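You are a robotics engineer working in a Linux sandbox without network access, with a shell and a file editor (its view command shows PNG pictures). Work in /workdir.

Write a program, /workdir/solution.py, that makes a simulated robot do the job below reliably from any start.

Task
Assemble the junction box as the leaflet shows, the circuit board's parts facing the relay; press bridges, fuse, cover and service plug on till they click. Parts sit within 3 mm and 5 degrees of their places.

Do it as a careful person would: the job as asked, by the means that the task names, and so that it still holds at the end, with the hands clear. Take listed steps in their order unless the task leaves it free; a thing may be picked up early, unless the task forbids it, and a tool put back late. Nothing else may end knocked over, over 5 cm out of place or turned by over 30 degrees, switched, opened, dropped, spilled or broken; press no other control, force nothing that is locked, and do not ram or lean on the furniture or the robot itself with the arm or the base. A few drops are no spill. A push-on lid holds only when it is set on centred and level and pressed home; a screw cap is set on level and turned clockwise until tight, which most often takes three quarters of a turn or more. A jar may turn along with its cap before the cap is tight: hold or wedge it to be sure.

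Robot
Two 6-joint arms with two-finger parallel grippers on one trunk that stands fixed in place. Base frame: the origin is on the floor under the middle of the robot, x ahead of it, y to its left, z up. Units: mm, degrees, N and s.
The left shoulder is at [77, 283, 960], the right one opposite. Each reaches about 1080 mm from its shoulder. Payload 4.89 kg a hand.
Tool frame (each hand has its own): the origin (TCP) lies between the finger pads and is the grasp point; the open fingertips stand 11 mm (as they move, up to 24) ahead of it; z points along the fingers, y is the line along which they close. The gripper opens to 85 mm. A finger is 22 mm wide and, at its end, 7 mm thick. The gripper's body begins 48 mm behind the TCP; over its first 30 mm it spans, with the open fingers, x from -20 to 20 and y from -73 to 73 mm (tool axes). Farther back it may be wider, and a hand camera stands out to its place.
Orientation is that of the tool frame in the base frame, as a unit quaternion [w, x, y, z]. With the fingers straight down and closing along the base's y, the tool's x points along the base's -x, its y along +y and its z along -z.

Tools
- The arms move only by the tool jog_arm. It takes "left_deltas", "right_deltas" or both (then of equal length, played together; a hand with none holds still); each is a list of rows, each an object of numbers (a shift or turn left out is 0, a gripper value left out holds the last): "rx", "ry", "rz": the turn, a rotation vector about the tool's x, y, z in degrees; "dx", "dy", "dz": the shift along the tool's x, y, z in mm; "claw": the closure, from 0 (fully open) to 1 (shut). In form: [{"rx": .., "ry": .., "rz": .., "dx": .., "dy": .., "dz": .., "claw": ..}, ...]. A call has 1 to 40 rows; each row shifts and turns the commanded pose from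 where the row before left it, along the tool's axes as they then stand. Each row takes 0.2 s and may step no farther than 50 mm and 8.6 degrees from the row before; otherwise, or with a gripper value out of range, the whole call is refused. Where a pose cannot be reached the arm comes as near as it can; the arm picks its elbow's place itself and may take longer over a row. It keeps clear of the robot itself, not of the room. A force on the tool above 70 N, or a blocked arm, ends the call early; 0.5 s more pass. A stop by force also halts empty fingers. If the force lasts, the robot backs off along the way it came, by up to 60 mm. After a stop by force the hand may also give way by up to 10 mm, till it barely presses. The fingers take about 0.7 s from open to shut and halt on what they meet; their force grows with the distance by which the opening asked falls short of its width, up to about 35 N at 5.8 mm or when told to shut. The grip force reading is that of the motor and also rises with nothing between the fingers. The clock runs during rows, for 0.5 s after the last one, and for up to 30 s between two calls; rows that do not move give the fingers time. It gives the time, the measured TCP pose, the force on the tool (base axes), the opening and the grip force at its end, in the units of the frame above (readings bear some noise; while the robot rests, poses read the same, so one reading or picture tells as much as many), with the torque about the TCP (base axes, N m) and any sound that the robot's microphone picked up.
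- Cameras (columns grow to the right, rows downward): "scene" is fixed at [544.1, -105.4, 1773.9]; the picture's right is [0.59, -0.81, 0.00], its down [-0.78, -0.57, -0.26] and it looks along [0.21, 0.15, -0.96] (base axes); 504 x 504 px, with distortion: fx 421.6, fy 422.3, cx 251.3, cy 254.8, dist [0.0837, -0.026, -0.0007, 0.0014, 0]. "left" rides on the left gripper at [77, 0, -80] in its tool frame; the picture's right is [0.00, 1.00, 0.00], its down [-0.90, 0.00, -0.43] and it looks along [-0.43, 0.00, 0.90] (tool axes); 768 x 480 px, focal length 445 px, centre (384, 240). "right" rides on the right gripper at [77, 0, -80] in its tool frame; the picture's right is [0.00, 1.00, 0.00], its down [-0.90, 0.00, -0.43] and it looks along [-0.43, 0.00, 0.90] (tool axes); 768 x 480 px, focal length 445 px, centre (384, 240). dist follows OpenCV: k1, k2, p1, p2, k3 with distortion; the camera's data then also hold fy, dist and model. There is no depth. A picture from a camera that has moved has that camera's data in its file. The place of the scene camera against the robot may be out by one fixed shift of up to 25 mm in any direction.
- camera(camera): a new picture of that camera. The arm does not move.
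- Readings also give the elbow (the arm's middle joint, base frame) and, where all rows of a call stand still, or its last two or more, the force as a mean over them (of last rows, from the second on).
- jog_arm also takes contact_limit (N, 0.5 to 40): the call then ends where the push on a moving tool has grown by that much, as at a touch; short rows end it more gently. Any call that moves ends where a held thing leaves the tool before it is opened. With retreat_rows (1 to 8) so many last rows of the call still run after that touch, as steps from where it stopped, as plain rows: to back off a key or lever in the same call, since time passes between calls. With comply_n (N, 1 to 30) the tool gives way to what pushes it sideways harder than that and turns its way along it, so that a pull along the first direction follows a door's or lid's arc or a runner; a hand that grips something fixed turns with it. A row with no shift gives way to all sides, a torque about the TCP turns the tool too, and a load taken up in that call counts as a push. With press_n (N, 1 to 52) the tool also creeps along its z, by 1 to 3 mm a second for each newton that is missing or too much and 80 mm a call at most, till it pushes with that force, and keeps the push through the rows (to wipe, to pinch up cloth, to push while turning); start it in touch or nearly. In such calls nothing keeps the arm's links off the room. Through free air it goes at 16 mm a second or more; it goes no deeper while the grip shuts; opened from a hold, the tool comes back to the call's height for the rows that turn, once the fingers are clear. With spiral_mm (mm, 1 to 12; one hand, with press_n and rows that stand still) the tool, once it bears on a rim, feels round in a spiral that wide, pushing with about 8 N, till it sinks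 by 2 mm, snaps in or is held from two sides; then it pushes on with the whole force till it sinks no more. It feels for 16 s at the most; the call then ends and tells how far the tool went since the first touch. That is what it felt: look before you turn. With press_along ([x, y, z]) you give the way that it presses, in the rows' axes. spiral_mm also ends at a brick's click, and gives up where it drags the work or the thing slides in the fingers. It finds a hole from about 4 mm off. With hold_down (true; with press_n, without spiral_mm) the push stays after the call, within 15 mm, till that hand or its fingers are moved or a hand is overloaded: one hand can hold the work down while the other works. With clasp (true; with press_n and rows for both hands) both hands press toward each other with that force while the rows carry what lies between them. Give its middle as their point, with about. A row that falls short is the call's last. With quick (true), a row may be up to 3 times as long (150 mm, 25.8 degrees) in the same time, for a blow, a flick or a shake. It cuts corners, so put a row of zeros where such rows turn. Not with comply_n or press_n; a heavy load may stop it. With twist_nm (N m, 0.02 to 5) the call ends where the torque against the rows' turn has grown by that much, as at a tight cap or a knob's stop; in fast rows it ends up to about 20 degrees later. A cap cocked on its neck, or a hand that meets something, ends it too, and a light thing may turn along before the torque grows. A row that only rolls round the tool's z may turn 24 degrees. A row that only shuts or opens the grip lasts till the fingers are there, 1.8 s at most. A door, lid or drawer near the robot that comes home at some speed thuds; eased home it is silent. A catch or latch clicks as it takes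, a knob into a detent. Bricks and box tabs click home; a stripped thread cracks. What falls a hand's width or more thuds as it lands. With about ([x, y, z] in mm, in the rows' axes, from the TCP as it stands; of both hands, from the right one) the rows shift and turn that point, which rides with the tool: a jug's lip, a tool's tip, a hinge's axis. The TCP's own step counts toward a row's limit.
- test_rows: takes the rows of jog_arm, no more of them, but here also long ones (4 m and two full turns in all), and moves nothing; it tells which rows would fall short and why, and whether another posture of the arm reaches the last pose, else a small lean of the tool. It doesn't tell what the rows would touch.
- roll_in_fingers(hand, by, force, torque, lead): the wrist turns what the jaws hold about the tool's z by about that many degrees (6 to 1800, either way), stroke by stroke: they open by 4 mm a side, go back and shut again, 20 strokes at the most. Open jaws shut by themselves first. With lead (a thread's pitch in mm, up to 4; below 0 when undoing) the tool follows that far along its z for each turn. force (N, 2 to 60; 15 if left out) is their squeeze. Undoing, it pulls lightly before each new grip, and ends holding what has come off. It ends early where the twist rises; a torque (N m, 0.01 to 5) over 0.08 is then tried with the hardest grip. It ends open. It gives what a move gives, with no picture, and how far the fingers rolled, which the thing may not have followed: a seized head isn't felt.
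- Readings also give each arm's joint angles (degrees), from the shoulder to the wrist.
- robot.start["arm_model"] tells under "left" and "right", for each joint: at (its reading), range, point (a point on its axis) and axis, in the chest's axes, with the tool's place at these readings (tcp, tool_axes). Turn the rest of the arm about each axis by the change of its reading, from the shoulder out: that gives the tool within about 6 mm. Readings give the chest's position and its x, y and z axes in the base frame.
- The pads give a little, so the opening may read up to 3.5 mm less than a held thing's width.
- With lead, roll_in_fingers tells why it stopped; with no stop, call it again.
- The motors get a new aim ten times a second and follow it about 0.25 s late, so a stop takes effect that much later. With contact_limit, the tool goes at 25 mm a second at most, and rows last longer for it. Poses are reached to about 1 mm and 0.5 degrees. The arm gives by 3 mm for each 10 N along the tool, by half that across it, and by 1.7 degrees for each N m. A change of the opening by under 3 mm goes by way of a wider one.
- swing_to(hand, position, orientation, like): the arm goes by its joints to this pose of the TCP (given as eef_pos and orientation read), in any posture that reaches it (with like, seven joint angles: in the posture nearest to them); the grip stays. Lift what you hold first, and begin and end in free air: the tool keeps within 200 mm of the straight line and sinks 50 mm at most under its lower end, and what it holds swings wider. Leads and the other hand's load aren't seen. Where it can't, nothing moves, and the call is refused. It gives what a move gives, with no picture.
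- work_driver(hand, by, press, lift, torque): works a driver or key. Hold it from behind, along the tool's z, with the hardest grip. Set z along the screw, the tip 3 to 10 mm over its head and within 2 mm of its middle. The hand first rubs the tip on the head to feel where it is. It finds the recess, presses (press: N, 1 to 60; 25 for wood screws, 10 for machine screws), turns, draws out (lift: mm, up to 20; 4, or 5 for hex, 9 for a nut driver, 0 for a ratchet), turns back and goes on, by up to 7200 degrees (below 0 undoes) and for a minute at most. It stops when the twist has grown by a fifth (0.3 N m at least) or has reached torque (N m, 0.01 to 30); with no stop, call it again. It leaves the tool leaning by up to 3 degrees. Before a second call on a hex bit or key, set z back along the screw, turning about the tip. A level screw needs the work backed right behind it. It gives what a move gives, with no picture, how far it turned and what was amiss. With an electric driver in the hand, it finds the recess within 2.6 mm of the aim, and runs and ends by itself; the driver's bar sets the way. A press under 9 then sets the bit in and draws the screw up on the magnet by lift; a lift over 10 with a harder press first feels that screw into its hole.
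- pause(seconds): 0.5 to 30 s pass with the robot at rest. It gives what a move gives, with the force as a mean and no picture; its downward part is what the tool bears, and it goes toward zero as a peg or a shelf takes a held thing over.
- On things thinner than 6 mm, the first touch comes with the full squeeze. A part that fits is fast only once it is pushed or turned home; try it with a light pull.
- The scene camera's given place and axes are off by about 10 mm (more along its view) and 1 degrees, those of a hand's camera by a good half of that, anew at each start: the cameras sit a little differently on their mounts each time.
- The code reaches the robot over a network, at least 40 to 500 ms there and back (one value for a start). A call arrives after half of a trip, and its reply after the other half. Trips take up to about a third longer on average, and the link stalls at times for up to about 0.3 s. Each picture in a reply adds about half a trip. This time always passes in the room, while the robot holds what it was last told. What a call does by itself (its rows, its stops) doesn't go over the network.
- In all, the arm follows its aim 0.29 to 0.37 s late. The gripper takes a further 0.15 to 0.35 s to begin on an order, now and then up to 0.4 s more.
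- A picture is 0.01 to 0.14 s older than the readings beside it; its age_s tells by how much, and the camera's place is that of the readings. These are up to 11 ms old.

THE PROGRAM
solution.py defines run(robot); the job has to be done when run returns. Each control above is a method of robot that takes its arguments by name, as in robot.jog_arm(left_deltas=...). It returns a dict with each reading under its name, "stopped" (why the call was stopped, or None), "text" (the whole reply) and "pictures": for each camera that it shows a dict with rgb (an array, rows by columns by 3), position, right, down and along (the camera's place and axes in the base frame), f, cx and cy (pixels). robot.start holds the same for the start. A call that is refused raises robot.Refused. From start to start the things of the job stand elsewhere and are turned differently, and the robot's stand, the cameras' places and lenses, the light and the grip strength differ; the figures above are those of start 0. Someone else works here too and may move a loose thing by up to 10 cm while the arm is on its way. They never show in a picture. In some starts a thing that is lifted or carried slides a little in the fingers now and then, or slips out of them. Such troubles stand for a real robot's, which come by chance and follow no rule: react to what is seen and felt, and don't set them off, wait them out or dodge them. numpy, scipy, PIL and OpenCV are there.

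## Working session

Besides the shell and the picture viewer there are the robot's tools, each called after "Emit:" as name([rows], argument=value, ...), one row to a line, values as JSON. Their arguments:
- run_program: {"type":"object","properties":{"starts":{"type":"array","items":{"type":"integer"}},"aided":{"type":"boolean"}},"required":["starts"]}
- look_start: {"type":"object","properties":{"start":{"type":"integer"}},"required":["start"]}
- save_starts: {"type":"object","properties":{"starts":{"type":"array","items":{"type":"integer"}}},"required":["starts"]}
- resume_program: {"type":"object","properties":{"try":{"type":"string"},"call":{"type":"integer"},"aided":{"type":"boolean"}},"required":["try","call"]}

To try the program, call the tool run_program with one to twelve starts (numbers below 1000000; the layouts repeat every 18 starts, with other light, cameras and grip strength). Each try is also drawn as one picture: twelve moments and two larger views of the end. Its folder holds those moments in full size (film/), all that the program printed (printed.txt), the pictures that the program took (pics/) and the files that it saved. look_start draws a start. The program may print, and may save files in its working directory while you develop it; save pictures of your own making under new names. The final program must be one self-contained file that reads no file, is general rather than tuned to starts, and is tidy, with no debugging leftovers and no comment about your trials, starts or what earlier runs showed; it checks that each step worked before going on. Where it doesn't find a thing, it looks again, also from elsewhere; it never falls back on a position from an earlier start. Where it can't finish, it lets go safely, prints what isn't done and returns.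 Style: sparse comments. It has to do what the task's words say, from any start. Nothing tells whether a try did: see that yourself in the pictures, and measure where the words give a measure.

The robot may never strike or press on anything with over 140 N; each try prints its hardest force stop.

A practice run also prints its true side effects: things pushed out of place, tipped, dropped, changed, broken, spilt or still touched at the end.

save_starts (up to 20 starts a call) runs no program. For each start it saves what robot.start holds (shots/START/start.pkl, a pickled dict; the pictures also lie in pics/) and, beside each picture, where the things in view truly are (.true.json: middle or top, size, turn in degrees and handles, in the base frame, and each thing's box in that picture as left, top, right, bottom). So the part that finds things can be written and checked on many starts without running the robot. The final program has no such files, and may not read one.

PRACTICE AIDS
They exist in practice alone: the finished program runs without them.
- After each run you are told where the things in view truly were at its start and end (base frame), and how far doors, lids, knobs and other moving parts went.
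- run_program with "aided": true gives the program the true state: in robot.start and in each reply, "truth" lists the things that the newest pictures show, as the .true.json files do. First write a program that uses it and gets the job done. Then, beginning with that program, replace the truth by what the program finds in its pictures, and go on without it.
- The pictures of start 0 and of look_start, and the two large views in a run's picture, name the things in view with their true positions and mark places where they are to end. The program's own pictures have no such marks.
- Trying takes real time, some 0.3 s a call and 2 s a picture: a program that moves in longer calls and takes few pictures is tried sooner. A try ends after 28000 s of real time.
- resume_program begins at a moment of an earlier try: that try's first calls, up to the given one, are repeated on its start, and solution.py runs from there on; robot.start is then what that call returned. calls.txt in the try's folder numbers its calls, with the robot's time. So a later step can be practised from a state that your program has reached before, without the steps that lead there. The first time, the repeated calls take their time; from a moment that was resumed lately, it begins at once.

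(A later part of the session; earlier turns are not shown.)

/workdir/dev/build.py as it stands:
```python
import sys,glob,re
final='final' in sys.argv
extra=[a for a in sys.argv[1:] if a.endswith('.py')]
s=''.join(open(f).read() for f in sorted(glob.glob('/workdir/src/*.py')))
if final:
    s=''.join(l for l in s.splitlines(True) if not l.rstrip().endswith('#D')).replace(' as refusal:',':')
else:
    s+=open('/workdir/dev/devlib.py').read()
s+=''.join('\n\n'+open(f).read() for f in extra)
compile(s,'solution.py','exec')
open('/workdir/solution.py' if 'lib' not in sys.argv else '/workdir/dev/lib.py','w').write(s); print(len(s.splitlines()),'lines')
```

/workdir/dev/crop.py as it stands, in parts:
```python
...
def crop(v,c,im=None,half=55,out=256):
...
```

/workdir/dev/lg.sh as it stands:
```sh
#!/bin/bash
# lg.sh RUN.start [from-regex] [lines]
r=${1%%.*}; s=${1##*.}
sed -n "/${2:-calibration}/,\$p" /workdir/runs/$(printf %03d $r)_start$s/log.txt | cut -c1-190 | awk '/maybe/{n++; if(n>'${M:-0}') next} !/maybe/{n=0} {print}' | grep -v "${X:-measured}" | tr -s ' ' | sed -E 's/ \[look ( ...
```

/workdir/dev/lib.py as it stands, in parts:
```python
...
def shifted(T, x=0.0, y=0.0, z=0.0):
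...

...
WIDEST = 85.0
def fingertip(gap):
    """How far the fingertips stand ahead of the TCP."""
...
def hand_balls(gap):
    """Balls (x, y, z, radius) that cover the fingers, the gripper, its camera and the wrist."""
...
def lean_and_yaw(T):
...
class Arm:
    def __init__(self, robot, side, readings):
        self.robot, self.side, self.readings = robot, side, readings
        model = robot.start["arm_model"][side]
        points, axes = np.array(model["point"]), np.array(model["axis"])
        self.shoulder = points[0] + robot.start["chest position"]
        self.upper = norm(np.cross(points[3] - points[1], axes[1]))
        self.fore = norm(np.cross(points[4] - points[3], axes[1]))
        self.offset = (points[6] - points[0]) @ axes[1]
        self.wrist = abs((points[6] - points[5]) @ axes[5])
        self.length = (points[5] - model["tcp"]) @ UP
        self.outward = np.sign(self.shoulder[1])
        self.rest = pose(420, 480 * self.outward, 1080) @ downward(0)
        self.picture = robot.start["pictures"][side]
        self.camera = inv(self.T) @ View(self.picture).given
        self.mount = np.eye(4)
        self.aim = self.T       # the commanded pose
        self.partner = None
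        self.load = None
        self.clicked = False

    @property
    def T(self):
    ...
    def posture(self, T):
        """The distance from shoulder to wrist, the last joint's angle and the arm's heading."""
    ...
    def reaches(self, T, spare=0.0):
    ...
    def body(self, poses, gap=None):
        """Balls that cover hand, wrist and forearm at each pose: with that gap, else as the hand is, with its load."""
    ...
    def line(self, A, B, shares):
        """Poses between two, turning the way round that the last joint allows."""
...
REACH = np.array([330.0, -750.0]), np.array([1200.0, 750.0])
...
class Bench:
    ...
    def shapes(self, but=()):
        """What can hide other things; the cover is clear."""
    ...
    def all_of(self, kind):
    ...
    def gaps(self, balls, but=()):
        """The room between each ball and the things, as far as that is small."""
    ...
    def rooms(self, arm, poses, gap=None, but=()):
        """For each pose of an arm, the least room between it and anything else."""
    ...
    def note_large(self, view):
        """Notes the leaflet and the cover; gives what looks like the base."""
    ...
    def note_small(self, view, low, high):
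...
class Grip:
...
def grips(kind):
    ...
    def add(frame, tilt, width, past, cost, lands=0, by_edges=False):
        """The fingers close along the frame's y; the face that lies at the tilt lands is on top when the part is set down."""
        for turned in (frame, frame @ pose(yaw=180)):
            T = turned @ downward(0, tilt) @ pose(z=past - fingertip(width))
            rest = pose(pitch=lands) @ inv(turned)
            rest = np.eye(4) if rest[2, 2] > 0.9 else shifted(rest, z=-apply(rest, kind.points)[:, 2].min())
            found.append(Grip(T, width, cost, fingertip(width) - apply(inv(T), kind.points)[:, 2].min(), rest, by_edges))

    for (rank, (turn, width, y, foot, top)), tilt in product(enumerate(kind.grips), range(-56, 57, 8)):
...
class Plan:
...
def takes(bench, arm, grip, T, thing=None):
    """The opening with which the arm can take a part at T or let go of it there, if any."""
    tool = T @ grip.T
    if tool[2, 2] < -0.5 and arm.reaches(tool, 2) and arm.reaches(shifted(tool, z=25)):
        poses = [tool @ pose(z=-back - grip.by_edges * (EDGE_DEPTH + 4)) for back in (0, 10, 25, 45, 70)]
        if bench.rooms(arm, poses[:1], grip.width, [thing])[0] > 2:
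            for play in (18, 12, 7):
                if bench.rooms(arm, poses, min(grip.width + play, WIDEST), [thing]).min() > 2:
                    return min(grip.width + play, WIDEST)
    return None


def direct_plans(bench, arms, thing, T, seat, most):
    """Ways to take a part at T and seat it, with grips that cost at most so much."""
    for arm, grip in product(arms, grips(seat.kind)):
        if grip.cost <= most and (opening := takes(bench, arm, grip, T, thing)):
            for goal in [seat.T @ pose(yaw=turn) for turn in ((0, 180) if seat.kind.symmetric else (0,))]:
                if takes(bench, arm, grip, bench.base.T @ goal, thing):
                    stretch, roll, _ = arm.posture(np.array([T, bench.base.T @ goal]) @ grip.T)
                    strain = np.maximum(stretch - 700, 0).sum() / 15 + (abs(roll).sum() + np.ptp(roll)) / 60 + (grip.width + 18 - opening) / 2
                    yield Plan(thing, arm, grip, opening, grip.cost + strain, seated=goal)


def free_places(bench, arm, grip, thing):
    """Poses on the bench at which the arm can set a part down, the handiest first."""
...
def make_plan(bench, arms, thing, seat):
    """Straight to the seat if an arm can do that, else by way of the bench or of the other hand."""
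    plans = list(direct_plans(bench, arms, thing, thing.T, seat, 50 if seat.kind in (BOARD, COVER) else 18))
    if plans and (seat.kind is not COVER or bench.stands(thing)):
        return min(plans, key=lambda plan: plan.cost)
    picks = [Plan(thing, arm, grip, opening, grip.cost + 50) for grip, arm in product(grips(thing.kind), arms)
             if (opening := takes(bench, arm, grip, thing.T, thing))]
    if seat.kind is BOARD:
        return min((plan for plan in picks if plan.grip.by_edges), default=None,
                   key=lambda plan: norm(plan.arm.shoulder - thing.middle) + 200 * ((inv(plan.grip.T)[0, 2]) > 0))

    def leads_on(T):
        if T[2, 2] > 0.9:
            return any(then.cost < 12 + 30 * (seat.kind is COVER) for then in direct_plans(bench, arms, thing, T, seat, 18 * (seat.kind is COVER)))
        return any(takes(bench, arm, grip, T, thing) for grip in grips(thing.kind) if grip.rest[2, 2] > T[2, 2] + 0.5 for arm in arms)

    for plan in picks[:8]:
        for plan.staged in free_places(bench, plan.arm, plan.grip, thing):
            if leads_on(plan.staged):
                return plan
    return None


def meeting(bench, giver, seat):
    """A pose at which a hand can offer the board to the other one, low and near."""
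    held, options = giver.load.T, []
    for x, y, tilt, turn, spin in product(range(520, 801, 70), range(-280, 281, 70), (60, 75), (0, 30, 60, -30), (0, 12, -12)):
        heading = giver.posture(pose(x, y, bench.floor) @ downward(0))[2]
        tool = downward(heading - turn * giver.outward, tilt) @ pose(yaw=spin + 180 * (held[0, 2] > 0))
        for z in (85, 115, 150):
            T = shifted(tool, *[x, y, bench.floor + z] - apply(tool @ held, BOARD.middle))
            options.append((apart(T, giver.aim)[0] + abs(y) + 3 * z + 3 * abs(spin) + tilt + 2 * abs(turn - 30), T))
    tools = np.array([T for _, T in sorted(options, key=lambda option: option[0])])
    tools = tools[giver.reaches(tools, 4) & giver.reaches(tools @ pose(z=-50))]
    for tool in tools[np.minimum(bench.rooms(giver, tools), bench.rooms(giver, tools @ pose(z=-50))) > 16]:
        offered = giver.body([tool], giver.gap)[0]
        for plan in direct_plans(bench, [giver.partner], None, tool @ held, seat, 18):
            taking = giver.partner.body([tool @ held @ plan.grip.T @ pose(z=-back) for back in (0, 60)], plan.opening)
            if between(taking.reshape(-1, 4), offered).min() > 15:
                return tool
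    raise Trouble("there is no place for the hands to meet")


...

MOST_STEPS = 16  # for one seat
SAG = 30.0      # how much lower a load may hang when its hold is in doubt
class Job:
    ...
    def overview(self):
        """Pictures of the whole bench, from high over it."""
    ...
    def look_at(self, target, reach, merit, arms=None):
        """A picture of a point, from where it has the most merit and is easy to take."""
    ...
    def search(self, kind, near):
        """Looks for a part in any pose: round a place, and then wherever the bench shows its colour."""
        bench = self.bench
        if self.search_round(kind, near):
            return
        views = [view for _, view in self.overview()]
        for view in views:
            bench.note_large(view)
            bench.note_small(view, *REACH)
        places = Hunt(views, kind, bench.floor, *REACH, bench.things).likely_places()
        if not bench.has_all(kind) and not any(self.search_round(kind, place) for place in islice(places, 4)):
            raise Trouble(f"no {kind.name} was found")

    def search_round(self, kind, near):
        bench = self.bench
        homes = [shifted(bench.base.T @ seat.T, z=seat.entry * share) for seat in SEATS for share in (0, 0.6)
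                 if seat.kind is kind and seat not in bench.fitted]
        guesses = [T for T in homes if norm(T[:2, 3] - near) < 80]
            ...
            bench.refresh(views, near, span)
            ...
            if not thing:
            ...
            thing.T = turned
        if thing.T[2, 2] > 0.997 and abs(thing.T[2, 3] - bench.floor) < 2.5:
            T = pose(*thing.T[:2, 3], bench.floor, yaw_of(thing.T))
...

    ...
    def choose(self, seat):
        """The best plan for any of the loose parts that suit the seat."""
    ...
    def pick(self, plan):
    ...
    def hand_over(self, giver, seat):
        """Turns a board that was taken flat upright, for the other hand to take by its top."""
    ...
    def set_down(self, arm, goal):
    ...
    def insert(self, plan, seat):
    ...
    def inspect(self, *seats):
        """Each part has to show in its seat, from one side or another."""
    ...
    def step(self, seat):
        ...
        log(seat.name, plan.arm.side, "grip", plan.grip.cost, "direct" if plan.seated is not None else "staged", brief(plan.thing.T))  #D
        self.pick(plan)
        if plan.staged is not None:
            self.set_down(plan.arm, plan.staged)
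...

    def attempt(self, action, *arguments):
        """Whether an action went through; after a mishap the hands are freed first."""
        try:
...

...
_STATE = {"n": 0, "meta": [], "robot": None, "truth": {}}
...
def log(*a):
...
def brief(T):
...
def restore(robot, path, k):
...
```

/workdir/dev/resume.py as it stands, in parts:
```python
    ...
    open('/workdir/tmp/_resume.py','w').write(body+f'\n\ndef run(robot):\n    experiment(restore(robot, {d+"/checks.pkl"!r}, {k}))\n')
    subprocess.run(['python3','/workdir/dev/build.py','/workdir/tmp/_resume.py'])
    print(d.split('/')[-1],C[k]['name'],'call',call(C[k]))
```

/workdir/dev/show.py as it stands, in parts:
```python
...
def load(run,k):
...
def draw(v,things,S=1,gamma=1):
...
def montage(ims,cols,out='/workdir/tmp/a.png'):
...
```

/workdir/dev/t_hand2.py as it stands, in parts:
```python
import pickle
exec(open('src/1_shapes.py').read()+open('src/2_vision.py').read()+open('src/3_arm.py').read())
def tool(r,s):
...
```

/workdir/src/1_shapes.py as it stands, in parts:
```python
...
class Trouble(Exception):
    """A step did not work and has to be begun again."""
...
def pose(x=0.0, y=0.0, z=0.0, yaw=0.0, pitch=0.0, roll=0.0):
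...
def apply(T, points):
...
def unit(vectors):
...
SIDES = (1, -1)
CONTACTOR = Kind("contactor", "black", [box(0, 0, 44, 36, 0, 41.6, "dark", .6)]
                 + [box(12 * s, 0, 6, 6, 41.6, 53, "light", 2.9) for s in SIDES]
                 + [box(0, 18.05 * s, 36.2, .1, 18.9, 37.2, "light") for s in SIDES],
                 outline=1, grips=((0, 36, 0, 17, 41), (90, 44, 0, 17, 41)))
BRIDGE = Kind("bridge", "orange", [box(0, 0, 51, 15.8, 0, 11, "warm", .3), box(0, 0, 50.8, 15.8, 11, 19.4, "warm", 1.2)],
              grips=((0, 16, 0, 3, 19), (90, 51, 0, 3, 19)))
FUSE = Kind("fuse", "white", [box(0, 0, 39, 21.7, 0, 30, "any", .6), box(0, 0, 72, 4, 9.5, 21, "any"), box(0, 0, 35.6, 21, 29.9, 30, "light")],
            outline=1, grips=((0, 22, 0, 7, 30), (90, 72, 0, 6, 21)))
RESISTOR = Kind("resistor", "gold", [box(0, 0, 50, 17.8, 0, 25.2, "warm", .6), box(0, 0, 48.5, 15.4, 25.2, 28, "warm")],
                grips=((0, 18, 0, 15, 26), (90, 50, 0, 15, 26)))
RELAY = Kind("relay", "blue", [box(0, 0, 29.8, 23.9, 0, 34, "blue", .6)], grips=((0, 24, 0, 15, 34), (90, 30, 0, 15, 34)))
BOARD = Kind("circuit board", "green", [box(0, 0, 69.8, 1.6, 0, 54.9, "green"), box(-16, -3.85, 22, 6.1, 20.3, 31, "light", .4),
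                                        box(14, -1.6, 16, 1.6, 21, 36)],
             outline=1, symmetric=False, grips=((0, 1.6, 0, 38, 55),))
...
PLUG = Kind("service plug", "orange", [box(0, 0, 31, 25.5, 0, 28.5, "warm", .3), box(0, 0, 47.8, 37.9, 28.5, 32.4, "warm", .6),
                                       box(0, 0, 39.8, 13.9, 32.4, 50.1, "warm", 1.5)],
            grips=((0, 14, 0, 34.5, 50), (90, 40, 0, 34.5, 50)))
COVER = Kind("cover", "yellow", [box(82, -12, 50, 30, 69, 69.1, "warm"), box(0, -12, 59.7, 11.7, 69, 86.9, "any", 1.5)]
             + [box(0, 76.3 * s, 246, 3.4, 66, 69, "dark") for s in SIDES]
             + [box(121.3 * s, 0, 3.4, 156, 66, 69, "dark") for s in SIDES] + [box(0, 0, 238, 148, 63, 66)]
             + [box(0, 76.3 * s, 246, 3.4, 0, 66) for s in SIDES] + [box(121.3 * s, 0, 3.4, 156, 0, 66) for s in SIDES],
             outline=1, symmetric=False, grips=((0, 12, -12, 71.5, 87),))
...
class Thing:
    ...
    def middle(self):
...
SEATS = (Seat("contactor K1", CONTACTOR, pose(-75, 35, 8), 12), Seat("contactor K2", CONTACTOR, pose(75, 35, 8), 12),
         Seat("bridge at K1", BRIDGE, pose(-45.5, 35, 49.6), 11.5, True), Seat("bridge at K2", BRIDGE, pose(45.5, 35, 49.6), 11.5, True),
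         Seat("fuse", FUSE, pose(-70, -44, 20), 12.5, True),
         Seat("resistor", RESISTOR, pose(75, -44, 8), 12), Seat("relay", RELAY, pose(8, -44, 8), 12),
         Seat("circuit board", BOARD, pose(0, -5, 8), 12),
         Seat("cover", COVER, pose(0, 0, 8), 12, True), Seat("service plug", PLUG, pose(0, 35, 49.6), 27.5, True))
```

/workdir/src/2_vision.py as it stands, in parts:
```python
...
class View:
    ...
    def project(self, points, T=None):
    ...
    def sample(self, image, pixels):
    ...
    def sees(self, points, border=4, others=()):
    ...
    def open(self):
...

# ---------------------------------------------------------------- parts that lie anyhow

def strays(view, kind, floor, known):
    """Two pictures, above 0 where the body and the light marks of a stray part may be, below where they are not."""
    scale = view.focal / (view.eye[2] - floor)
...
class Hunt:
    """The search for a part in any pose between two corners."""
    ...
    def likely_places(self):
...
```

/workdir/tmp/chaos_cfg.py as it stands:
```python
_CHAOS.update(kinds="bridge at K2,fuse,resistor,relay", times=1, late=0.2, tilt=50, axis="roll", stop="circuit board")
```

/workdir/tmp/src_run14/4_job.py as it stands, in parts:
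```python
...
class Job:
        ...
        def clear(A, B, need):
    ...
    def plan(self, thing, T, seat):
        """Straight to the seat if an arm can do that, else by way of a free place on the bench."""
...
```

```bash
cd /workdir; cat dev/crop.py; python3 - <<'E'
import sys; sys.path.insert(0,'/workdir/dev')
from crop import *
ims=[]
def add(run,ks,c,r=38):
    for k in ks:
        v=load(run,k); ims.append(crop(v,np.array(c,float),draw(v,[],1,.8),r))
add('20.1',[137,138],[592,-1,757]); add('20.1',[146,147,150,151],[673,-162,757])
add('20.1',[87,88],[783,-205,754]); add('20.1',[112,113,114,115],[800,-120,749])
add('20.2',[52,53,54,55,56,57],[720,-121,748])
add('20.1',[71,72],[796,-117,755],45); add('20.1',[76,77,78,79],[731,-33,785],45)
montage(ims,6)
E
```

```text
"""crop.py kind RUN.start:idx ... : close crops round the true things of a kind that are off their seats"""
import sys; sys.path.insert(0,'/workdir/dev')
from show import *
def truth(v,name):
    tr=v.meta['truth']; tr=tr['things'] if isinstance(tr,dict) else tr
    return [t for t in tr if name in t['name'] and 'holder' not in t['name']]
def crop(v,c,im=None,half=55,out=256):
    px,d=v.project(np.array(c,float)); s=out/(2*half*v.focal/d)
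    im=draw(v,[],1,.8) if im is None else im
    return cv2.warpAffine(im,np.array([[s,0,out/2-s*px[0]],[0,s,out/2-s*px[1]]]),(out,out),flags=cv2.INTER_CUBIC)
if __name__=='__main__':
    ims=[]
    for a in sys.argv[2:]:
        run,ks=a.split(':')
        for k in ks.split(','):
            v=load(run,int(k)); axis=lambda t:np.linalg.norm(v.project(np.array(t['centre']))[0]-v.centre)
            t=min(truth(v,sys.argv[1]),key=axis); im=crop(v,t['centre']); cv2.putText(im,f'{run}:{k}',(3,14),0,.5,(0,0,255),1); ims.append(im)
    montage(ims,min(len(ims),6))
```

View /workdir/tmp/a.png

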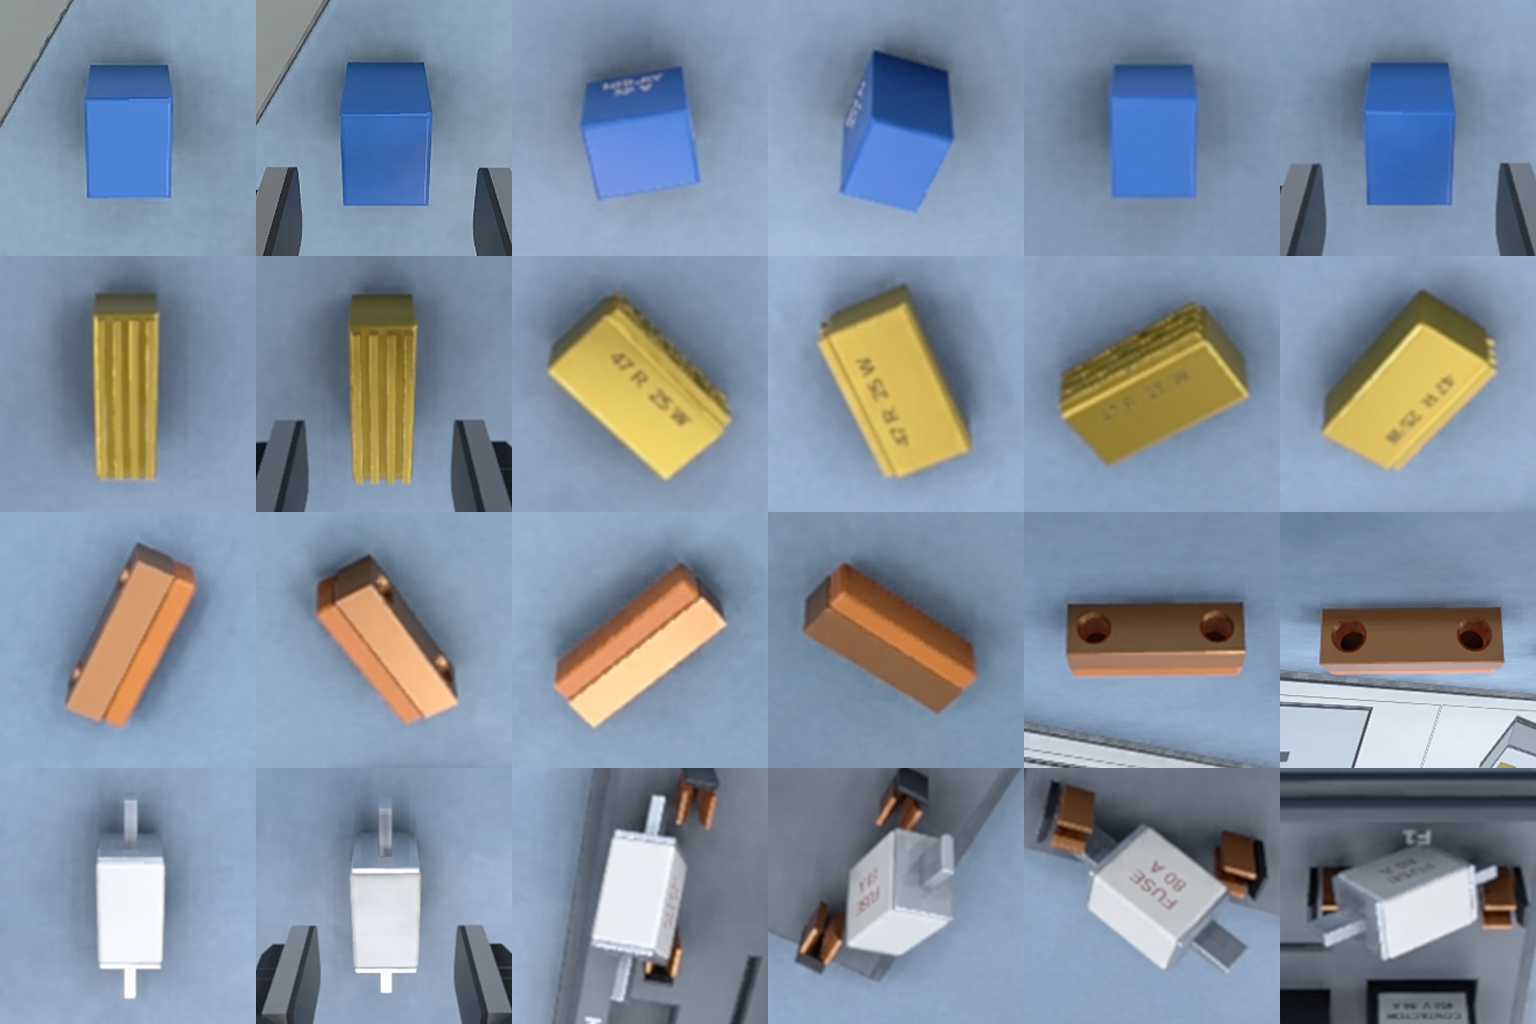

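```bash
cd /workdir; cat > dev/t_faces.py <<'E'
import sys; sys.path.insert(0,'/workdir/dev')
from crop import *
def face(v,T,kind,s,S=6):
    b=kind.boxes[0]; h=kind.size[2]
    x,z=np.meshgrid(np.arange(-27,27,1/S)*-s,np.arange(36,-2,-1/S))
    P=apply(T,np.dstack([x,0*x+s*b[4],z])); n=T[:3,1]*s
    c=unit(v.eye-P.mean((0,1)))@n
    return c,v.sample(v.raw,v.project(P)[0])[:,:,::-1].copy()
rows=[]
for kind,run,ks,T in ((RELAY,'20.1',range(142,150),pose(673.3,-162,740.7,-68.3)@pose(z=34,roll=180)),(RESISTOR,'20.1',range(112,116),pose(811.8,-127.7,749.3,-123.8,-.3,90.2)),
   (FUSE,'20.1',range(76,80),pose(738.9,-26.6,773.5,-174.1,32.3,-19.8)),(BRIDGE,'20.2',range(52,56),pose(710.9,-125.6,748.3,-55.3,.2,-89.1))):
    F=sorted((face(load(run,k),T,kind,s) for k in ks for s in SIDES),key=lambda f:-f[0])[:4]
    for c,im in F:
        cv2.putText(im,'%.2f'%c,(3,14),0,.5,(0,0,255),1)
        for z in range(0,36,5): cv2.line(im,(0,int((36-z)*6)),(8,int((36-z)*6)),(0,255,0))
        rows.append(im)
montage(rows,4)
E
python3 dev/t_faces.py; python3 dev/resume.py 20.2 | head -8; python3 dev/resume.py 20.5 | head -8
```

```text
0 contactor K1 clock 99.2 call 41 looks 19
1 contactor K2 clock 174.6 call 61 looks 25
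2 bridge at K1 clock 227.8 call 82 looks 31
3 bridge at K2 clock 291.0 call 104 looks 37
4 bridge at K2 clock 329.2 call 121 looks 41
5 bridge at K2 clock 354.2 call 131 looks 46
6 bridge at K2 clock 392.1 call 149 looks 51
7 bridge at K2 clock 424.6 call 161 looks 56
0 contactor K1 clock 96.6 call 39 looks 18
1 contactor K2 clock 167.7 call 59 looks 24
2 bridge at K1 clock 219.0 call 79 looks 30
3 bridge at K2 clock 265.9 call 99 looks 36
4 bridge at K2 clock 297.5 call 115 looks 40
5 bridge at K2 clock 322.4 call 125 looks 45
6 bridge at K2 clock 322.4 call 125 looks 45
7 bridge at K2 clock 322.4 call 125 looks 45
```

View /workdir/tmp/a.png

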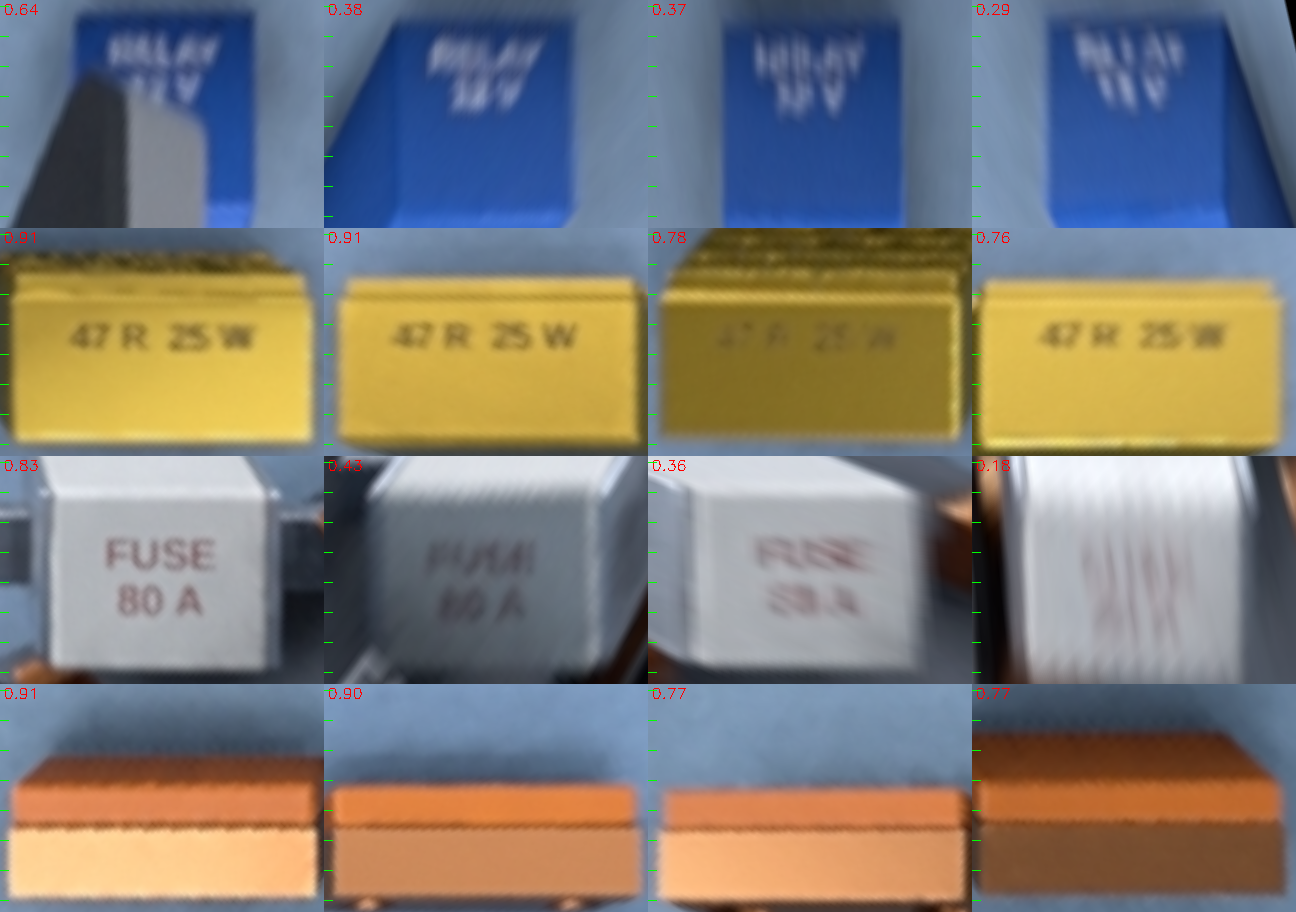

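```bash
cd /workdir; cat > dev/ed.py <<'E'
S,V,A,P,J=['/workdir/src/'+n for n in ('1_shapes.py','2_vision.py','3_arm.py','4_plan.py','5_job.py')]
def sub(f,a,b,n=1):
    s=open(f).read(); assert s.count(a)>=1,(f,a); open(f,'w').write(s.replace(a,b,n))
def cut(f,a,b,new):
    s=open(f).read(); i=s.index(a); j=s.index(b,i+1) if b else len(s); open(f,'w').write(s[:i]+new+s[j:])
E
cat > dev/off.py <<'E'
"""offline job from a checkpoint"""
import sys,glob,pickle; sys.path.insert(0,'/workdir/dev')
import lib; from lib import *
lib._STATE['log']=sys.stdout
def job_at(run,k):
    r,_,st=run.partition('.'); d=glob.glob(f"/workdir/runs/{int(r):03d}_start{st}")[0]
    class R: start={}; Refused=Exception
    return restore(R(),d+'/checks.pkl',k)
E
PYTHONPATH=dev python3 - <<'E'
from ed import *
sub(V,'''

# ---------------------------------------------------------------- parts that lie anyhow
''','''

# Marks on the long sides that tell top from bottom: their hue in red, green and blue, and bars (half width, foot, top).
MARKS = {RELAY: ((1, 0, -1), ((9, 27.5, 32.5), (6, 19.5, 25))), RESISTOR: ((-1, 0, .6), ((15.5, 15.5, 20.5),)),
         FUSE: ((1, -1, 0), ((9.2, 17, 22.5), (7, 9.5, 14.5))), BRIDGE: ((1, -1, 0), ((25, 12.3, 19),))}


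def right_way_up(views, kind, T, others):
    """Of a pose and its upturned twin, the one that the marks agree with."""
    (hue, bars), (length, width, height) = MARKS[kind], kind.boxes[0, 3:6]
    x, z = (a.ravel() for a in np.meshgrid(np.arange(3 - length, length - 3, 0.5), np.arange(2.5, height - 2.5, 0.5)))
    twins, scores = (T, T @ pose(z=kind.size[2], roll=180)), np.zeros((2, 3))
    for (k, twin), view, side in product(enumerate(twins), views, SIDES):
        points = apply(twin, np.c_[x, 0 * x + side * width, z])
        facing = unit(view.eye - points[0]) @ twin[:3, 1] * side
        if facing > 0.2 and (seen := view.sees(points, others=others)).mean() > 0.8:
            shade = (np.log(view.sample(view.rgb, view.project(points)[0][None])[0] + 4) @ hue)[seen]
            for j, shift in enumerate((-0.75, 0, 0.75)):
                ink = np.any([(abs(x) < half) & (foot < z + shift) & (z + shift < top) for half, foot, top in bars], 0)
                scores[k, j] += facing ** 2 * np.corrcoef(shade, ink[seen])[0, 1]
    log("   way up", scores.max(1))  #D
    return twins[scores.max(1).argmax()]


# ---------------------------------------------------------------- parts that lie anyhow
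''')
sub(J,'''        if thing.T[2, 2] > 0.997 and''','''        if kind in MARKS:
            thing.T = right_way_up(views, kind, thing.T, bench.shapes())
        if thing.T[2, 2] > 0.997 and''')
cut(J,'''        views = [view for _, view in self.overview()]
        for view in views:
            bench.note_large''','''            raise Trouble(f"no {kind.name}''','''        views, known = [view for _, view in self.overview()], bench.things
        for view in views:
            bench.note_large(view)
            bench.note_small(view, *REACH)
        new = [thing for thing in bench.all_of(kind) if thing not in known]
        bench.loose = [thing for thing in bench.loose if thing not in new]
        places = [thing.middle[:2] for thing in new] + list(islice(Hunt(views, kind, bench.floor, *REACH, bench.things).likely_places(), 4))
        if not any(self.search_round(kind, place) for place in places):
''')
E
python3 dev/build.py lib; export OMP_NUM_THREADS=1; python3 - <<'E'
import sys; sys.path.insert(0,'/workdir/dev')
from crop import *
import lib; lib._STATE['log']=sys.stdout
for kind,run,ks,T in ((RELAY,'20.1',range(142,146),pose(673.3,-162,740.7,-68.3)),(RELAY,'20.1',range(146,150),pose(673.3,-162,740.7,-68.3)),(RESISTOR,'20.1',range(112,116),pose(811.8,-127.7,749.3,-123.8,-.3,90.2)),
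   (FUSE,'20.1',range(76,80),pose(738.9,-26.6,773.5,-174.1,32.3,-19.8)),(BRIDGE,'20.2',range(52,56),pose(710.9,-125.6,748.3,-55.3,.2,-89.1)),(BRIDGE,'20.1',range(42,46),pose(721.7,-322.6,740.1,76.4)),(BRIDGE,'20.1',range(61,65),pose(854.3,2.7,760.5,32.5))):
    print(kind.name,end=''); V=[load(run,k) for k in ks]; right_way_up(V,kind,T,[(t.kind.boxes,t.T) for t in V[0].things if t.kind is not COVER])
from off import *
job=job_at('20.2',7); b=job.bench; seat=SEATS[3]; th=b.all_of(BRIDGE)[0]
picks=[(g,a) for g,a in product(grips(BRIDGE),job.arms) if takes(b,a,g,th.T,th)]
print([(g.cost,a.side) for g,a in picks[:12]])
for g,a in picks[:2]:
    st=list(islice(free_places(b,a,g,th),200)); print(len(st),[round(min([p.cost for p in direct_plans(b,job.arms,th,T,seat,0)],default=-1)) for T in st[::10]])
job=job_at('20.5',5); b=job.bench; plan=job.choose(seat); arm=plan.arm
for back in (0,20,50,70,90,110):
    T=plan.thing.T@plan.grip.T@pose(z=-back); print(back,brief(T),arm.reaches(T),b.rooms(arm,[T],WIDEST).round(),np.round(arm.posture(T)))
print(np.round(arm.posture(arm.aim)),brief(arm.aim))
E
```

```text
2016 lines
relay   way up [-0.02  0.06]
relay   way up [-0.07  0.21]
resistor   way up [ 2.16 -0.66]
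fuse   way up [0.79 0.7 ]
bridge   way up [nan nan]
bridge   way up [nan nan]
bridge   way up [nan nan]
[(79, 'left'), (79, 'right'), (86.5, 'left'), (86.5, 'right'), (112.5, 'left'), (112.5, 'right'), (112.5, 'left'), (112.5, 'right'), (136, 'left'), (136, 'right'), (136, 'left'), (136, 'right')]
0 []
0 []
0 [ 709.5  -56.6  786.9   19.7   37.3 -179.4] True [11.] [ 805. -147.  -20.]
20 [ 721.   -52.7  802.8   19.7   37.3 -179.4] False [11.] [ 815. -147.  -20.]
50 [ 738.2  -46.9  826.7   19.7   37.3 -179.4] False [20.] [ 831. -148.  -19.]
70 [ 749.7  -43.   842.6   19.7   37.3 -179.4] False [29.] [ 842. -148.  -18.]
90 [ 761.2  -39.1  858.5   19.7   37.3 -179.4] False [44.] [ 853. -149.  -18.]
110 [ 772.7  -35.2  874.4   19.7   37.3 -179.4] False [64.] [ 865. -149.  -17.]
[673. -92. -16.] [711.7  25.1 936.7  71.5  15.  180. ]
numpy/lib/_function_base_impl.py:3065: RuntimeWarning: invalid value encountered in divide
  c /= stddev[:, None]
numpy/lib/_function_base_impl.py:3066: RuntimeWarning: invalid value encountered in divide
  c /= stddev[None, :]
```

```bash
cd /workdir; PYTHONPATH=dev python3 - <<'E'
from ed import *
sub(V,"(hue, bars), (length, width, height) = MARKS[kind], kind.boxes[0, 3:6]","(hue, bars), (length, width), height = MARKS[kind], kind.boxes[0, 3:5], kind.size[2]")
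sub(V,"T @ pose(z=kind.size[2], roll=180)","T @ pose(z=height, roll=180)")
sub(J,'''            thing.T = right_way_up(''','''            views.append(self.look_at(thing.middle, 200, lambda view: 4 * abs(unit(view.eye - thing.middle) @ thing.T[:3, 1])
                                      * view.sees(thing.middle[None], others=bench.shapes())[0]))
            thing.T = right_way_up(''')
sub(P,"arm.reaches(tool, 2) and arm.reaches(shifted(tool, z=25)):","arm.reaches(np.array([tool, shifted(tool, z=25), tool @ pose(z=-grip.depth - 22)]), 2).all():")
E
python3 dev/build.py lib; export OMP_NUM_THREADS=1; python3 - <<'E'
import sys; sys.path.insert(0,'/workdir/dev')
from crop import *
import lib; lib._STATE['log']=sys.stdout
for kind,run,ks,T in ((BRIDGE,'20.2',range(52,56),pose(710.9,-125.6,748.3,-55.3,.2,-89.1)),(BRIDGE,'20.1',range(42,46),pose(721.7,-322.6,740.1,76.4)),(BRIDGE,'20.1',range(61,65),pose(854.3,2.7,760.5,32.5))):
    print(kind.name,end=''); V=[load(run,k) for k in ks]; right_way_up(V,kind,T,[(t.kind.boxes,t.T) for t in V[0].things if t.kind is not COVER])
from off import *
job=job_at('20.2',7); b=job.bench; seat=SEATS[3]; th=b.all_of(BRIDGE)[0]; print(b.floor)
for g in grips(BRIDGE):
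  if 70<g.cost<90 and g.width>40:
    for a in job.arms[:1]:
        T=th.T@g.T
        if T[2,2]<-.5:
            balls=a.body([T],g.width)[0]; gp=b.gaps(balls,[th]); fl=balls[:,2]-balls[:,3]-b.floor
            st=list(islice(free_places(b,a,g,th),60)); U=a.body([pose(600,0,b.floor)@g.T],g.width)[0]
            print(g.cost,a.reaches(T),'things',gp.min().round(1),gp.argmin(),'floor',fl.min().round(1),fl.argmin(),'up',(U[:,2]-U[:,3]-b.floor).min().round(1),len(st),[round(min([p.cost for p in direct_plans(b,job.arms,th,T,seat,0)],default=-1)) for T in st[::6]])
E
```

```text
2018 lines
bridge   way up [ 2.69 -1.24]
bridge   way up [ 0.44 -0.27]
bridge   way up [0.22 0.05]
740.7202748996299
73 False things -15.2 53 floor -2.7 21 up -0.4 0 []
75 False things -28.6 47 floor -2.7 8 up 4.3 60 [4, 4, 2, 2, 2, 3, 4, 2, 4, 3]
75 False things -24.2 53 floor 1.2 21 up 3.2 60 [4, 3, 2, 2, 2, 2, 3, 2, 3, 2]
75 False things -31.4 47 floor 1.2 8 up 3.2 60 [4, 4, 3, 2, 3, 2, 2, 3, 2, 3]
79 True things 23.3 49 floor 2.9 21 up -24.5 0 []
79 True things -12.3 47 floor 2.9 8 up 1.7 0 []
81 True things 16.8 53 floor -2.3 21 up -19.6 0 []
82.5 False things -24.3 53 floor 3.0 21 up 5.0 60 [4, 3, 4, 3, 2, 2, 2, 2, 2, 3]
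82.5 False things -30.2 47 floor 3.0 8 up 5.0 60 [4, 4, 3, 2, 2, 3, 2, 4, 3, 4]
83 True things -15.4 47 floor -2.3 8 up 4.2 60 [4, 4, 2, 2, 2, 2, 2, 3, 3, 2]
84 True things inf 0 floor -3.9 29 up -242.2 0 []
84 True things inf 0 floor -3.9 0 up -242.2 0 []
86.5 True things 23.5 49 floor 5.1 21 up -23.1 0 []
86.5 True things -12.9 47 floor 5.1 8 up 3.0 60 [4, 4, 4, 3, 3, 2, 2, 3, 2, 2]
88 True things 49.7 54 floor -32.5 47 up -277.5 0 []
88 True things 49.7 54 floor -4.3 0 up -277.5 0 []
```

```bash
cd /workdir; PYTHONPATH=dev python3 - <<'E'
from ed import *
sub(P,'''            found.append(Grip(T, width, cost, fingertip(width) - apply(inv(T), kind.points)[:, 2].min(), rest, by_edges))
''','''            balls = hand_balls(width)
            if by_edges or (apply(rest @ T, balls[:, :3])[:, 2] - balls[:, 3]).min() > 2:
                found.append(Grip(T, width, cost, fingertip(width) - apply(inv(T), kind.points)[:, 2].min(), rest, by_edges))
''')
sub(P,"yield Plan(thing, arm, grip, opening, grip.cost + strain, seated=goal)","yield Plan(thing, arm, grip, opening, grip.cost + strain + 5 * arm.failures[grip] ** 2, seated=goal)")
cut(P,"    picks = [Plan(thing, arm, grip, opening, grip.cost + 50)","\n\ndef meeting(",'''    picks = [Plan(thing, arm, grip, opening, grip.cost + 50 + 5 * arm.failures[grip] ** 2) for grip, arm in product(grips(thing.kind), arms)
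             if (opening := takes(bench, arm, grip, thing.T, thing))]
    if seat.kind is BOARD:
        return min((plan for plan in picks if plan.grip.by_edges), default=None,
                   key=lambda plan: plan.cost + norm(plan.arm.shoulder - thing.middle) / 10 + 20 * (inv(plan.grip.T)[0, 2] > 0))

    def then_cost(T):
        if T[2, 2] > 0.9:
            return min((then.cost for then in direct_plans(bench, arms, thing, T, seat, 10)), default=np.inf)
        upward = [grip for grip in grips(thing.kind) if grip.rest[2, 2] > T[2, 2] + 0.5]
        return 0 if any(takes(bench, arm, grip, T, thing) for grip, arm in product(upward, arms)) else np.inf

    for plan in sorted(picks, key=lambda plan: plan.cost)[:8]:
        least = np.inf
        for tried, place in enumerate(free_places(bench, plan.arm, plan.grip, thing)):
            if (cost := then_cost(place)) < least:
                plan.staged, least = place, cost
            if least < 12 + tried / 4:
                break
        if plan.staged is not None:
            return plan
    return None
''')
sub(A,"        self.clicked = False\n","        self.clicked = False\n        self.failures = Counter()   # of each grip\n")
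cut(J,"        self.pick(plan)\n        if plan.staged","\n    def attempt",'''        plan.arm.failures[plan.grip] += 1
        self.pick(plan)
        if plan.staged is not None:
            self.set_down(plan.arm, plan.staged)
        else:
            self.insert(self.hand_over(plan.arm, seat) if plan.seated is None else plan, seat)
            self.inspect(seat)
        plan.arm.failures.clear()
''')
sub(J,"MOST_STEPS = 16","MOST_STEPS = 24")
E
python3 dev/build.py lib; export OMP_NUM_THREADS=1; python3 - <<'E'
import sys,time; sys.path.insert(0,'/workdir/dev')
from off import *
for k in (CONTACTOR,BRIDGE,FUSE,RESISTOR,RELAY,PLUG,BOARD,COVER): print(k.name,len(grips(k)),sum(70<g.cost<100 and g.rest[2,2]>.9 for g in grips(k)),end='; ')
for run,k in (('20.2',5),('20.2',7),('20.5',5)):
    job=job_at(run,k); t=time.time(); p=job.choose(SEATS[3]); print(run,p.arm.side,p.grip.cost,brief(p.staged),time.time()-t)
E
python3 dev/resume.py 20.5 5; python3 dev/resume.py 18.4 | tail -3
```

```text
2029 lines
contactor 320 30; bridge 240 24; fuse 252 16; resistor 286 30; relay 314 30; service plug 324 32; circuit board 34 0; cover 30 0; 20.2 left 136 [ 714.5 -112.   748.6 -145.6    0.   -90. ] 0.12716102600097656
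20.2 left 112.5 [ 672.  -125.5  748.6  -55.1    0.   -90. ] 0.1507549285888672
20.5 left 112.5 [ 711.2 -155.9  748.6 -115.1    0.   -90. ] 0.11098265647888184
2038 lines
020_start5 bridge at K2 call 125
14 bridge at K2 clock 592.8 call 252 looks 88
15 bridge at K2 clock 592.8 call 252 looks 88
16 bridge at K2 clock 617.6 call 260 looks 92
```

```bash
cd /workdir; PYTHONPATH=dev python3 - <<'E'
from ed import *
sub(P,'''    for plan in sorted(picks, key=lambda plan: plan.cost)[:8]:
''','''    def needless_lean(plan):
        return norm(lean_and_yaw(thing.T @ plan.grip.T)[0]) * (plan.grip.rest[2, 2] < thing.T[2, 2] + 0.5)

    for plan in sorted(picks, key=lambda plan: plan.cost + needless_lean(plan))[:8]:
''')
sub('dev/resume.py',"'/workdir/tmp/_resume.py'])","'/workdir/tmp/_resume.py']+['/workdir/dev/chaos.py']*('CH' in __import__('os').environ))")
E
echo '_CHAOS.update(kinds="fuse,resistor,relay,circuit board,cover,service plug", times=1, late=0.3, tilt=45, axis="pitch", stop="")' > tmp/chaos_cfg.py; CH=1 python3 dev/resume.py 20.5 5
```

```text
2097 lines
020_start5 bridge at K2 call 125
```

Emit:
resume_program(try="020_start5", call=125, aided=true)

```text
start 5: the program ran to its end; ended at 2274 s after 819 calls; force stops 0; side effects: jb board on the floor; picture: runs/021_start5/film.png
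truly, at the start (base frame, mm): junction box base middle [710.0, 45.0, 775.0], turned -93.0 degrees; black contactor middle [562.0, 51.0, 766.0], turned 73.0 degrees; black contactor middle [843.0, 178.0, 766.0], turned -17.0 degrees; blue relay middle [644.0, -225.0, 757.0], turned 124.0 degrees; gold resistor middle [669.0, -304.0, 754.0], turned 176.0 degrees; green circuit board middle [873.0, 302.0, 771.0], turned -103.0 degrees; white fuse middle [563.0, 144.0, 755.0], turned -88.0 degrees; copper bridge middle [560.0, -180.0, 749.0], turned 149.0 degrees; copper bridge middle [564.0, -90.0, 749.0], turned 97.0 degrees; clear cover middle [751.0, 378.0, 783.0], turned -90.0 degrees; orange service plug middle [581.0, 394.0, 765.0], turned -179.0 degrees
truly, at the end (base frame, mm): junction box base middle [709.0, 46.0, 775.0], turned -94.0 degrees; black contactor middle [749.0, 119.0, 774.0], turned 86.0 degrees; black contactor middle [739.0, -31.0, 774.0], turned -93.0 degrees; blue relay middle [664.0, 40.0, 765.0], turned 87.0 degrees; gold resistor middle [660.0, -25.0, 762.0], turned -93.0 degrees; green circuit board middle [401.0, 218.0, 4.0], turned -145.0 degrees; white fuse middle [670.0, 119.0, 775.0], turned -93.0 degrees; copper bridge middle [741.0, -1.0, 800.0], turned 87.0 degrees; copper bridge middle [747.0, 89.0, 800.0], turned 87.0 degrees; clear cover middle [751.0, 378.0, 783.0], turned -90.0 degrees; orange service plug middle [581.0, 394.0, 765.0], turned -179.0 degrees
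Mishap: dropped on purpose
Mishap: dropped on purpose
Mishap: dropped on purpose
Mishap: dropped on purpose
Mishap: there is no place for the hands to meet
Mishap: the circuit board was not gripped
Mishap: the circuit board was not gripped
Mishap: the circuit board was not gripped
Mishap: no circuit board was found
Mishap: no circuit board was found
Mishap: no circuit board was found
Mishap: no circuit board was found
Mishap: no circuit board was found
Mishap: no circuit board was found
Mishap: no circuit board was found
Mishap: no circuit board was found
Mishap: no circuit board was found
Mishap: no circuit board was found
Mishap: no circuit board was found
Mishap: no circuit board was found
Mishap: no circuit board was found
Mishap: no circuit board was found
Mishap: no circuit board was found
Not done: circuit board, cover, service plug
```

```bash
cd /workdir; X='hover\|down\|hold 0\|base \[\|measured' dev/lg.sh 21.5 "bridge at K2" 200 | grep -v "^#[0-9# ]*$" | cut -c1-215 | awk '/^circuit/{f=1} !f && /grip|way up|seated/ {print substr($0,1,110)} f{print}' | head -62
```

```text
bridge at K2 left grip 141 staged [687.2 -64.3 769.3 -70.6 0.5 -94.3]
#10  way up [-1.39 3.11]
bridge at K2 right grip 75 staged [ 709.5 -155.4 748.6 65.3 0. 86.2]
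#14 #15 bridge at K2 right grip 0 direct [ 720. -160. 740.7 65.3 0. 0. ]
#19 #20 #21  seated bridge at K2 [ 0.2 0.5 -0.1 0.1 0.1 0.3] 0.82 TRUE [ 1.2 -0.2 -0. ] tilt 0
fuse right grip 0 direct [562.8 144.9 740.7 92.3 0. 0. ]
#31  way up [0.57 0.47]
fuse right grip 0 direct [665.7 136.1 776.4 -90.9 39. 2.5]
#38  seated fuse [-0.3 0.1 0. 0.2 0. 0.6] 0.72 TRUE [ 1. 0.2 -0.7] tilt 0
resistor right grip 0 direct [ 668.6 -303.2 740.7 -3.6 0. 0. ]
#48  way up [ 1.2 -0.22]
resistor right grip 25 staged [669.1 -81.8 757.7 109.7 -33.4 37.8]
#52 #53 resistor right grip 0 direct [ 720. -160. 740.7 121.4 0. 0. ]
#57 #58 #59  seated resistor [ 0.3 0.3 0.1 0.1 0.1 -0.1] 0.94 TRUE [ 0.2 0.9 -0.7] tilt 0
relay right grip 0 direct [ 643.6 -224.7 740.7 124.2 0. 0. ]
#69  way up [ 1.17 -0.68]
relay left grip 124 staged [598.1 -14.6 752.3 4.9 0.9 89.7]
#80  way up [-0.74 1.21]
relay left grip 66 staged [557.8 17. 752.2 4.8 0.4 90.1]
#84 #85 relay left grip 0 direct [560. 0. 740.7 4.4 0. 0. ]
#91  seated relay [ 0. -0.7 0.2 0.1 0. 0.3] 0.65 TRUE [-0.5 -0.9 -0.7] tilt 0
circuit board left grip 0 direct [ 877.1 301.5 744.7 -102.9 0. 3.4]
#94 #95  gap 1.6 force [ 0.7 -0.7 0.9] off [-0.2 0. 1.2 -0. 0.2 -0.2]
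#96  lifted None 1.6 [-0.6 -0.6 0.6]
#97 CHAOS circuit board [-217.1 102.6 107.2 -4.3 44.4 2.8]
TROUBLE dropped on purpose
#98 #99 #100 #101 #102  made out (array([798.95, 178.86, 748.78]), array([804.5, 204.8, 741.2, -12.1, 0.3, 67.7]), 0.73) TRUE [([799.0, 179.0, 748.0], -12.0, 68)]
#103 #104 #105 #106  made out (array([798.83, 178.92, 748.31]), array([804.4, 204.9, 740.8, -12.2, -0. , 67.8]), 0.81) TRUE [([799.0, 179.0, 748.0], -12.0, 68)]
 way round [0.0, 0.0, 0.0, 0.0]
circuit board left grip 100 staged [804.4 204.9 740.8 -12.2 -0. 67.8]
#107 #108  gap 69.7 force [ 0.1 0. -0.2] off [ 0.6 1. 0.2 -0.3 -0.1 -0.1]
#109  lifted None 69.7 [-0.3 0.2 0.6]
#110 TROUBLE there is no place for the hands to meet
#111 #112 #113 #114 #115 #116  made out (array([559.83, 120.94, 743.03]), array([566. , 147.7, 746. , -12.2, 8.6, 89.9]), 0.94) TRUE [([560.0, 121.0, 743.0], -12.0, 90)]
 way round [0.0, 0.0, 0.0, 0.0]
circuit board left grip 100 staged [566. 147.7 746. -12.2 8.6 89.9]
#117 #118  gap 0.0 force [-2.1 1.4 25.8] off [ -0.5 -0.2 -10. -0. -0. -0.3]
TROUBLE the circuit board was not gripped
#119 #120 #121 #122 #123  made out (array([543.37, 124. , 743.08]), array([549.7, 150.7, 746.1, -12.4, 8.7, 90. ]), 0.94) TRUE [([544.0, 124.0, 743.0], -12.0, 90)]
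 way round [0.0, 0.0, 0.0, 0.0]
circuit board left grip 100 staged [549.7 150.7 746.1 -12.4 8.7 90. ]
#124 #125  gap 0.1 force [-1.4 0.3 3.9] off [ 0.2 0.7 -9.4 -0.1 0.1 0.3]
TROUBLE the circuit board was not gripped
#126 #127 #128 #129 #130  made out (array([522.19, 130.02, 743. ]), array([528.4, 156.8, 745.9, -12.2, 8.7, 89.7]), 0.8) TRUE [([523.0, 130.0, 743.0], -12.0, 90)]
 way round [0.0, 0.0, 0.0, 0.0]
circuit board right grip 100 staged [528.4 156.8 745.9 -12.2 8.7 89.7]
#131 #132  gap 6.4 force [-43.3 3.8 25.7] off [ 1.3 -16.1 -4.7 -0.9 -0.2 2.5]
TROUBLE the circuit board was not gripped
#133 #134 #135 #136 #137  made out None TRUE [([401.0, 218.0, 4.0], -145.0, 90)]
#138 #139 #140 #141 #142 #143 #144 #145 TROUBLE no circuit board was found
#146 #147 #148 #149 #150  made out None TRUE [([401.0, 218.0, 4.0], -145.0, 90)]
#151 #152 #153 #154 #155 #156 #157 #158 TROUBLE no circuit board was found
#159 #160 #161 #162 #163  made out None TRUE [([401.0, 218.0, 4.0], -145.0, 90)]
#164 #165 #166 #167 #168 #169 #170 #171 TROUBLE no circuit board was found
#172 #173 #174 #175 #176  made out None TRUE [([401.0, 218.0, 4.0], -145.0, 90)]
#177 #178 #179 #180 #181 #182 #183 #184 TROUBLE no circuit board was found
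#185 #186 #187 #188 #189  made out None TRUE [([401.0, 218.0, 4.0], -145.0, 90)]
#190 #191 #192 #193 #194 #195 #196 #197 TROUBLE no circuit board was found
#198 #199 #200 #201 #202  made out None TRUE [([401.0, 218.0, 4.0], -145.0, 90)]
#203 #204 #205 #206 #207 #208 #209 #210 TROUBLE no circuit board was found
#211 #212 #213 #214 #215  made out None TRUE [([401.0, 218.0, 4.0], -145.0, 90)]
#216 #217 #218 #219 #220 #221 #222 #223 TROUBLE no circuit board was found
```

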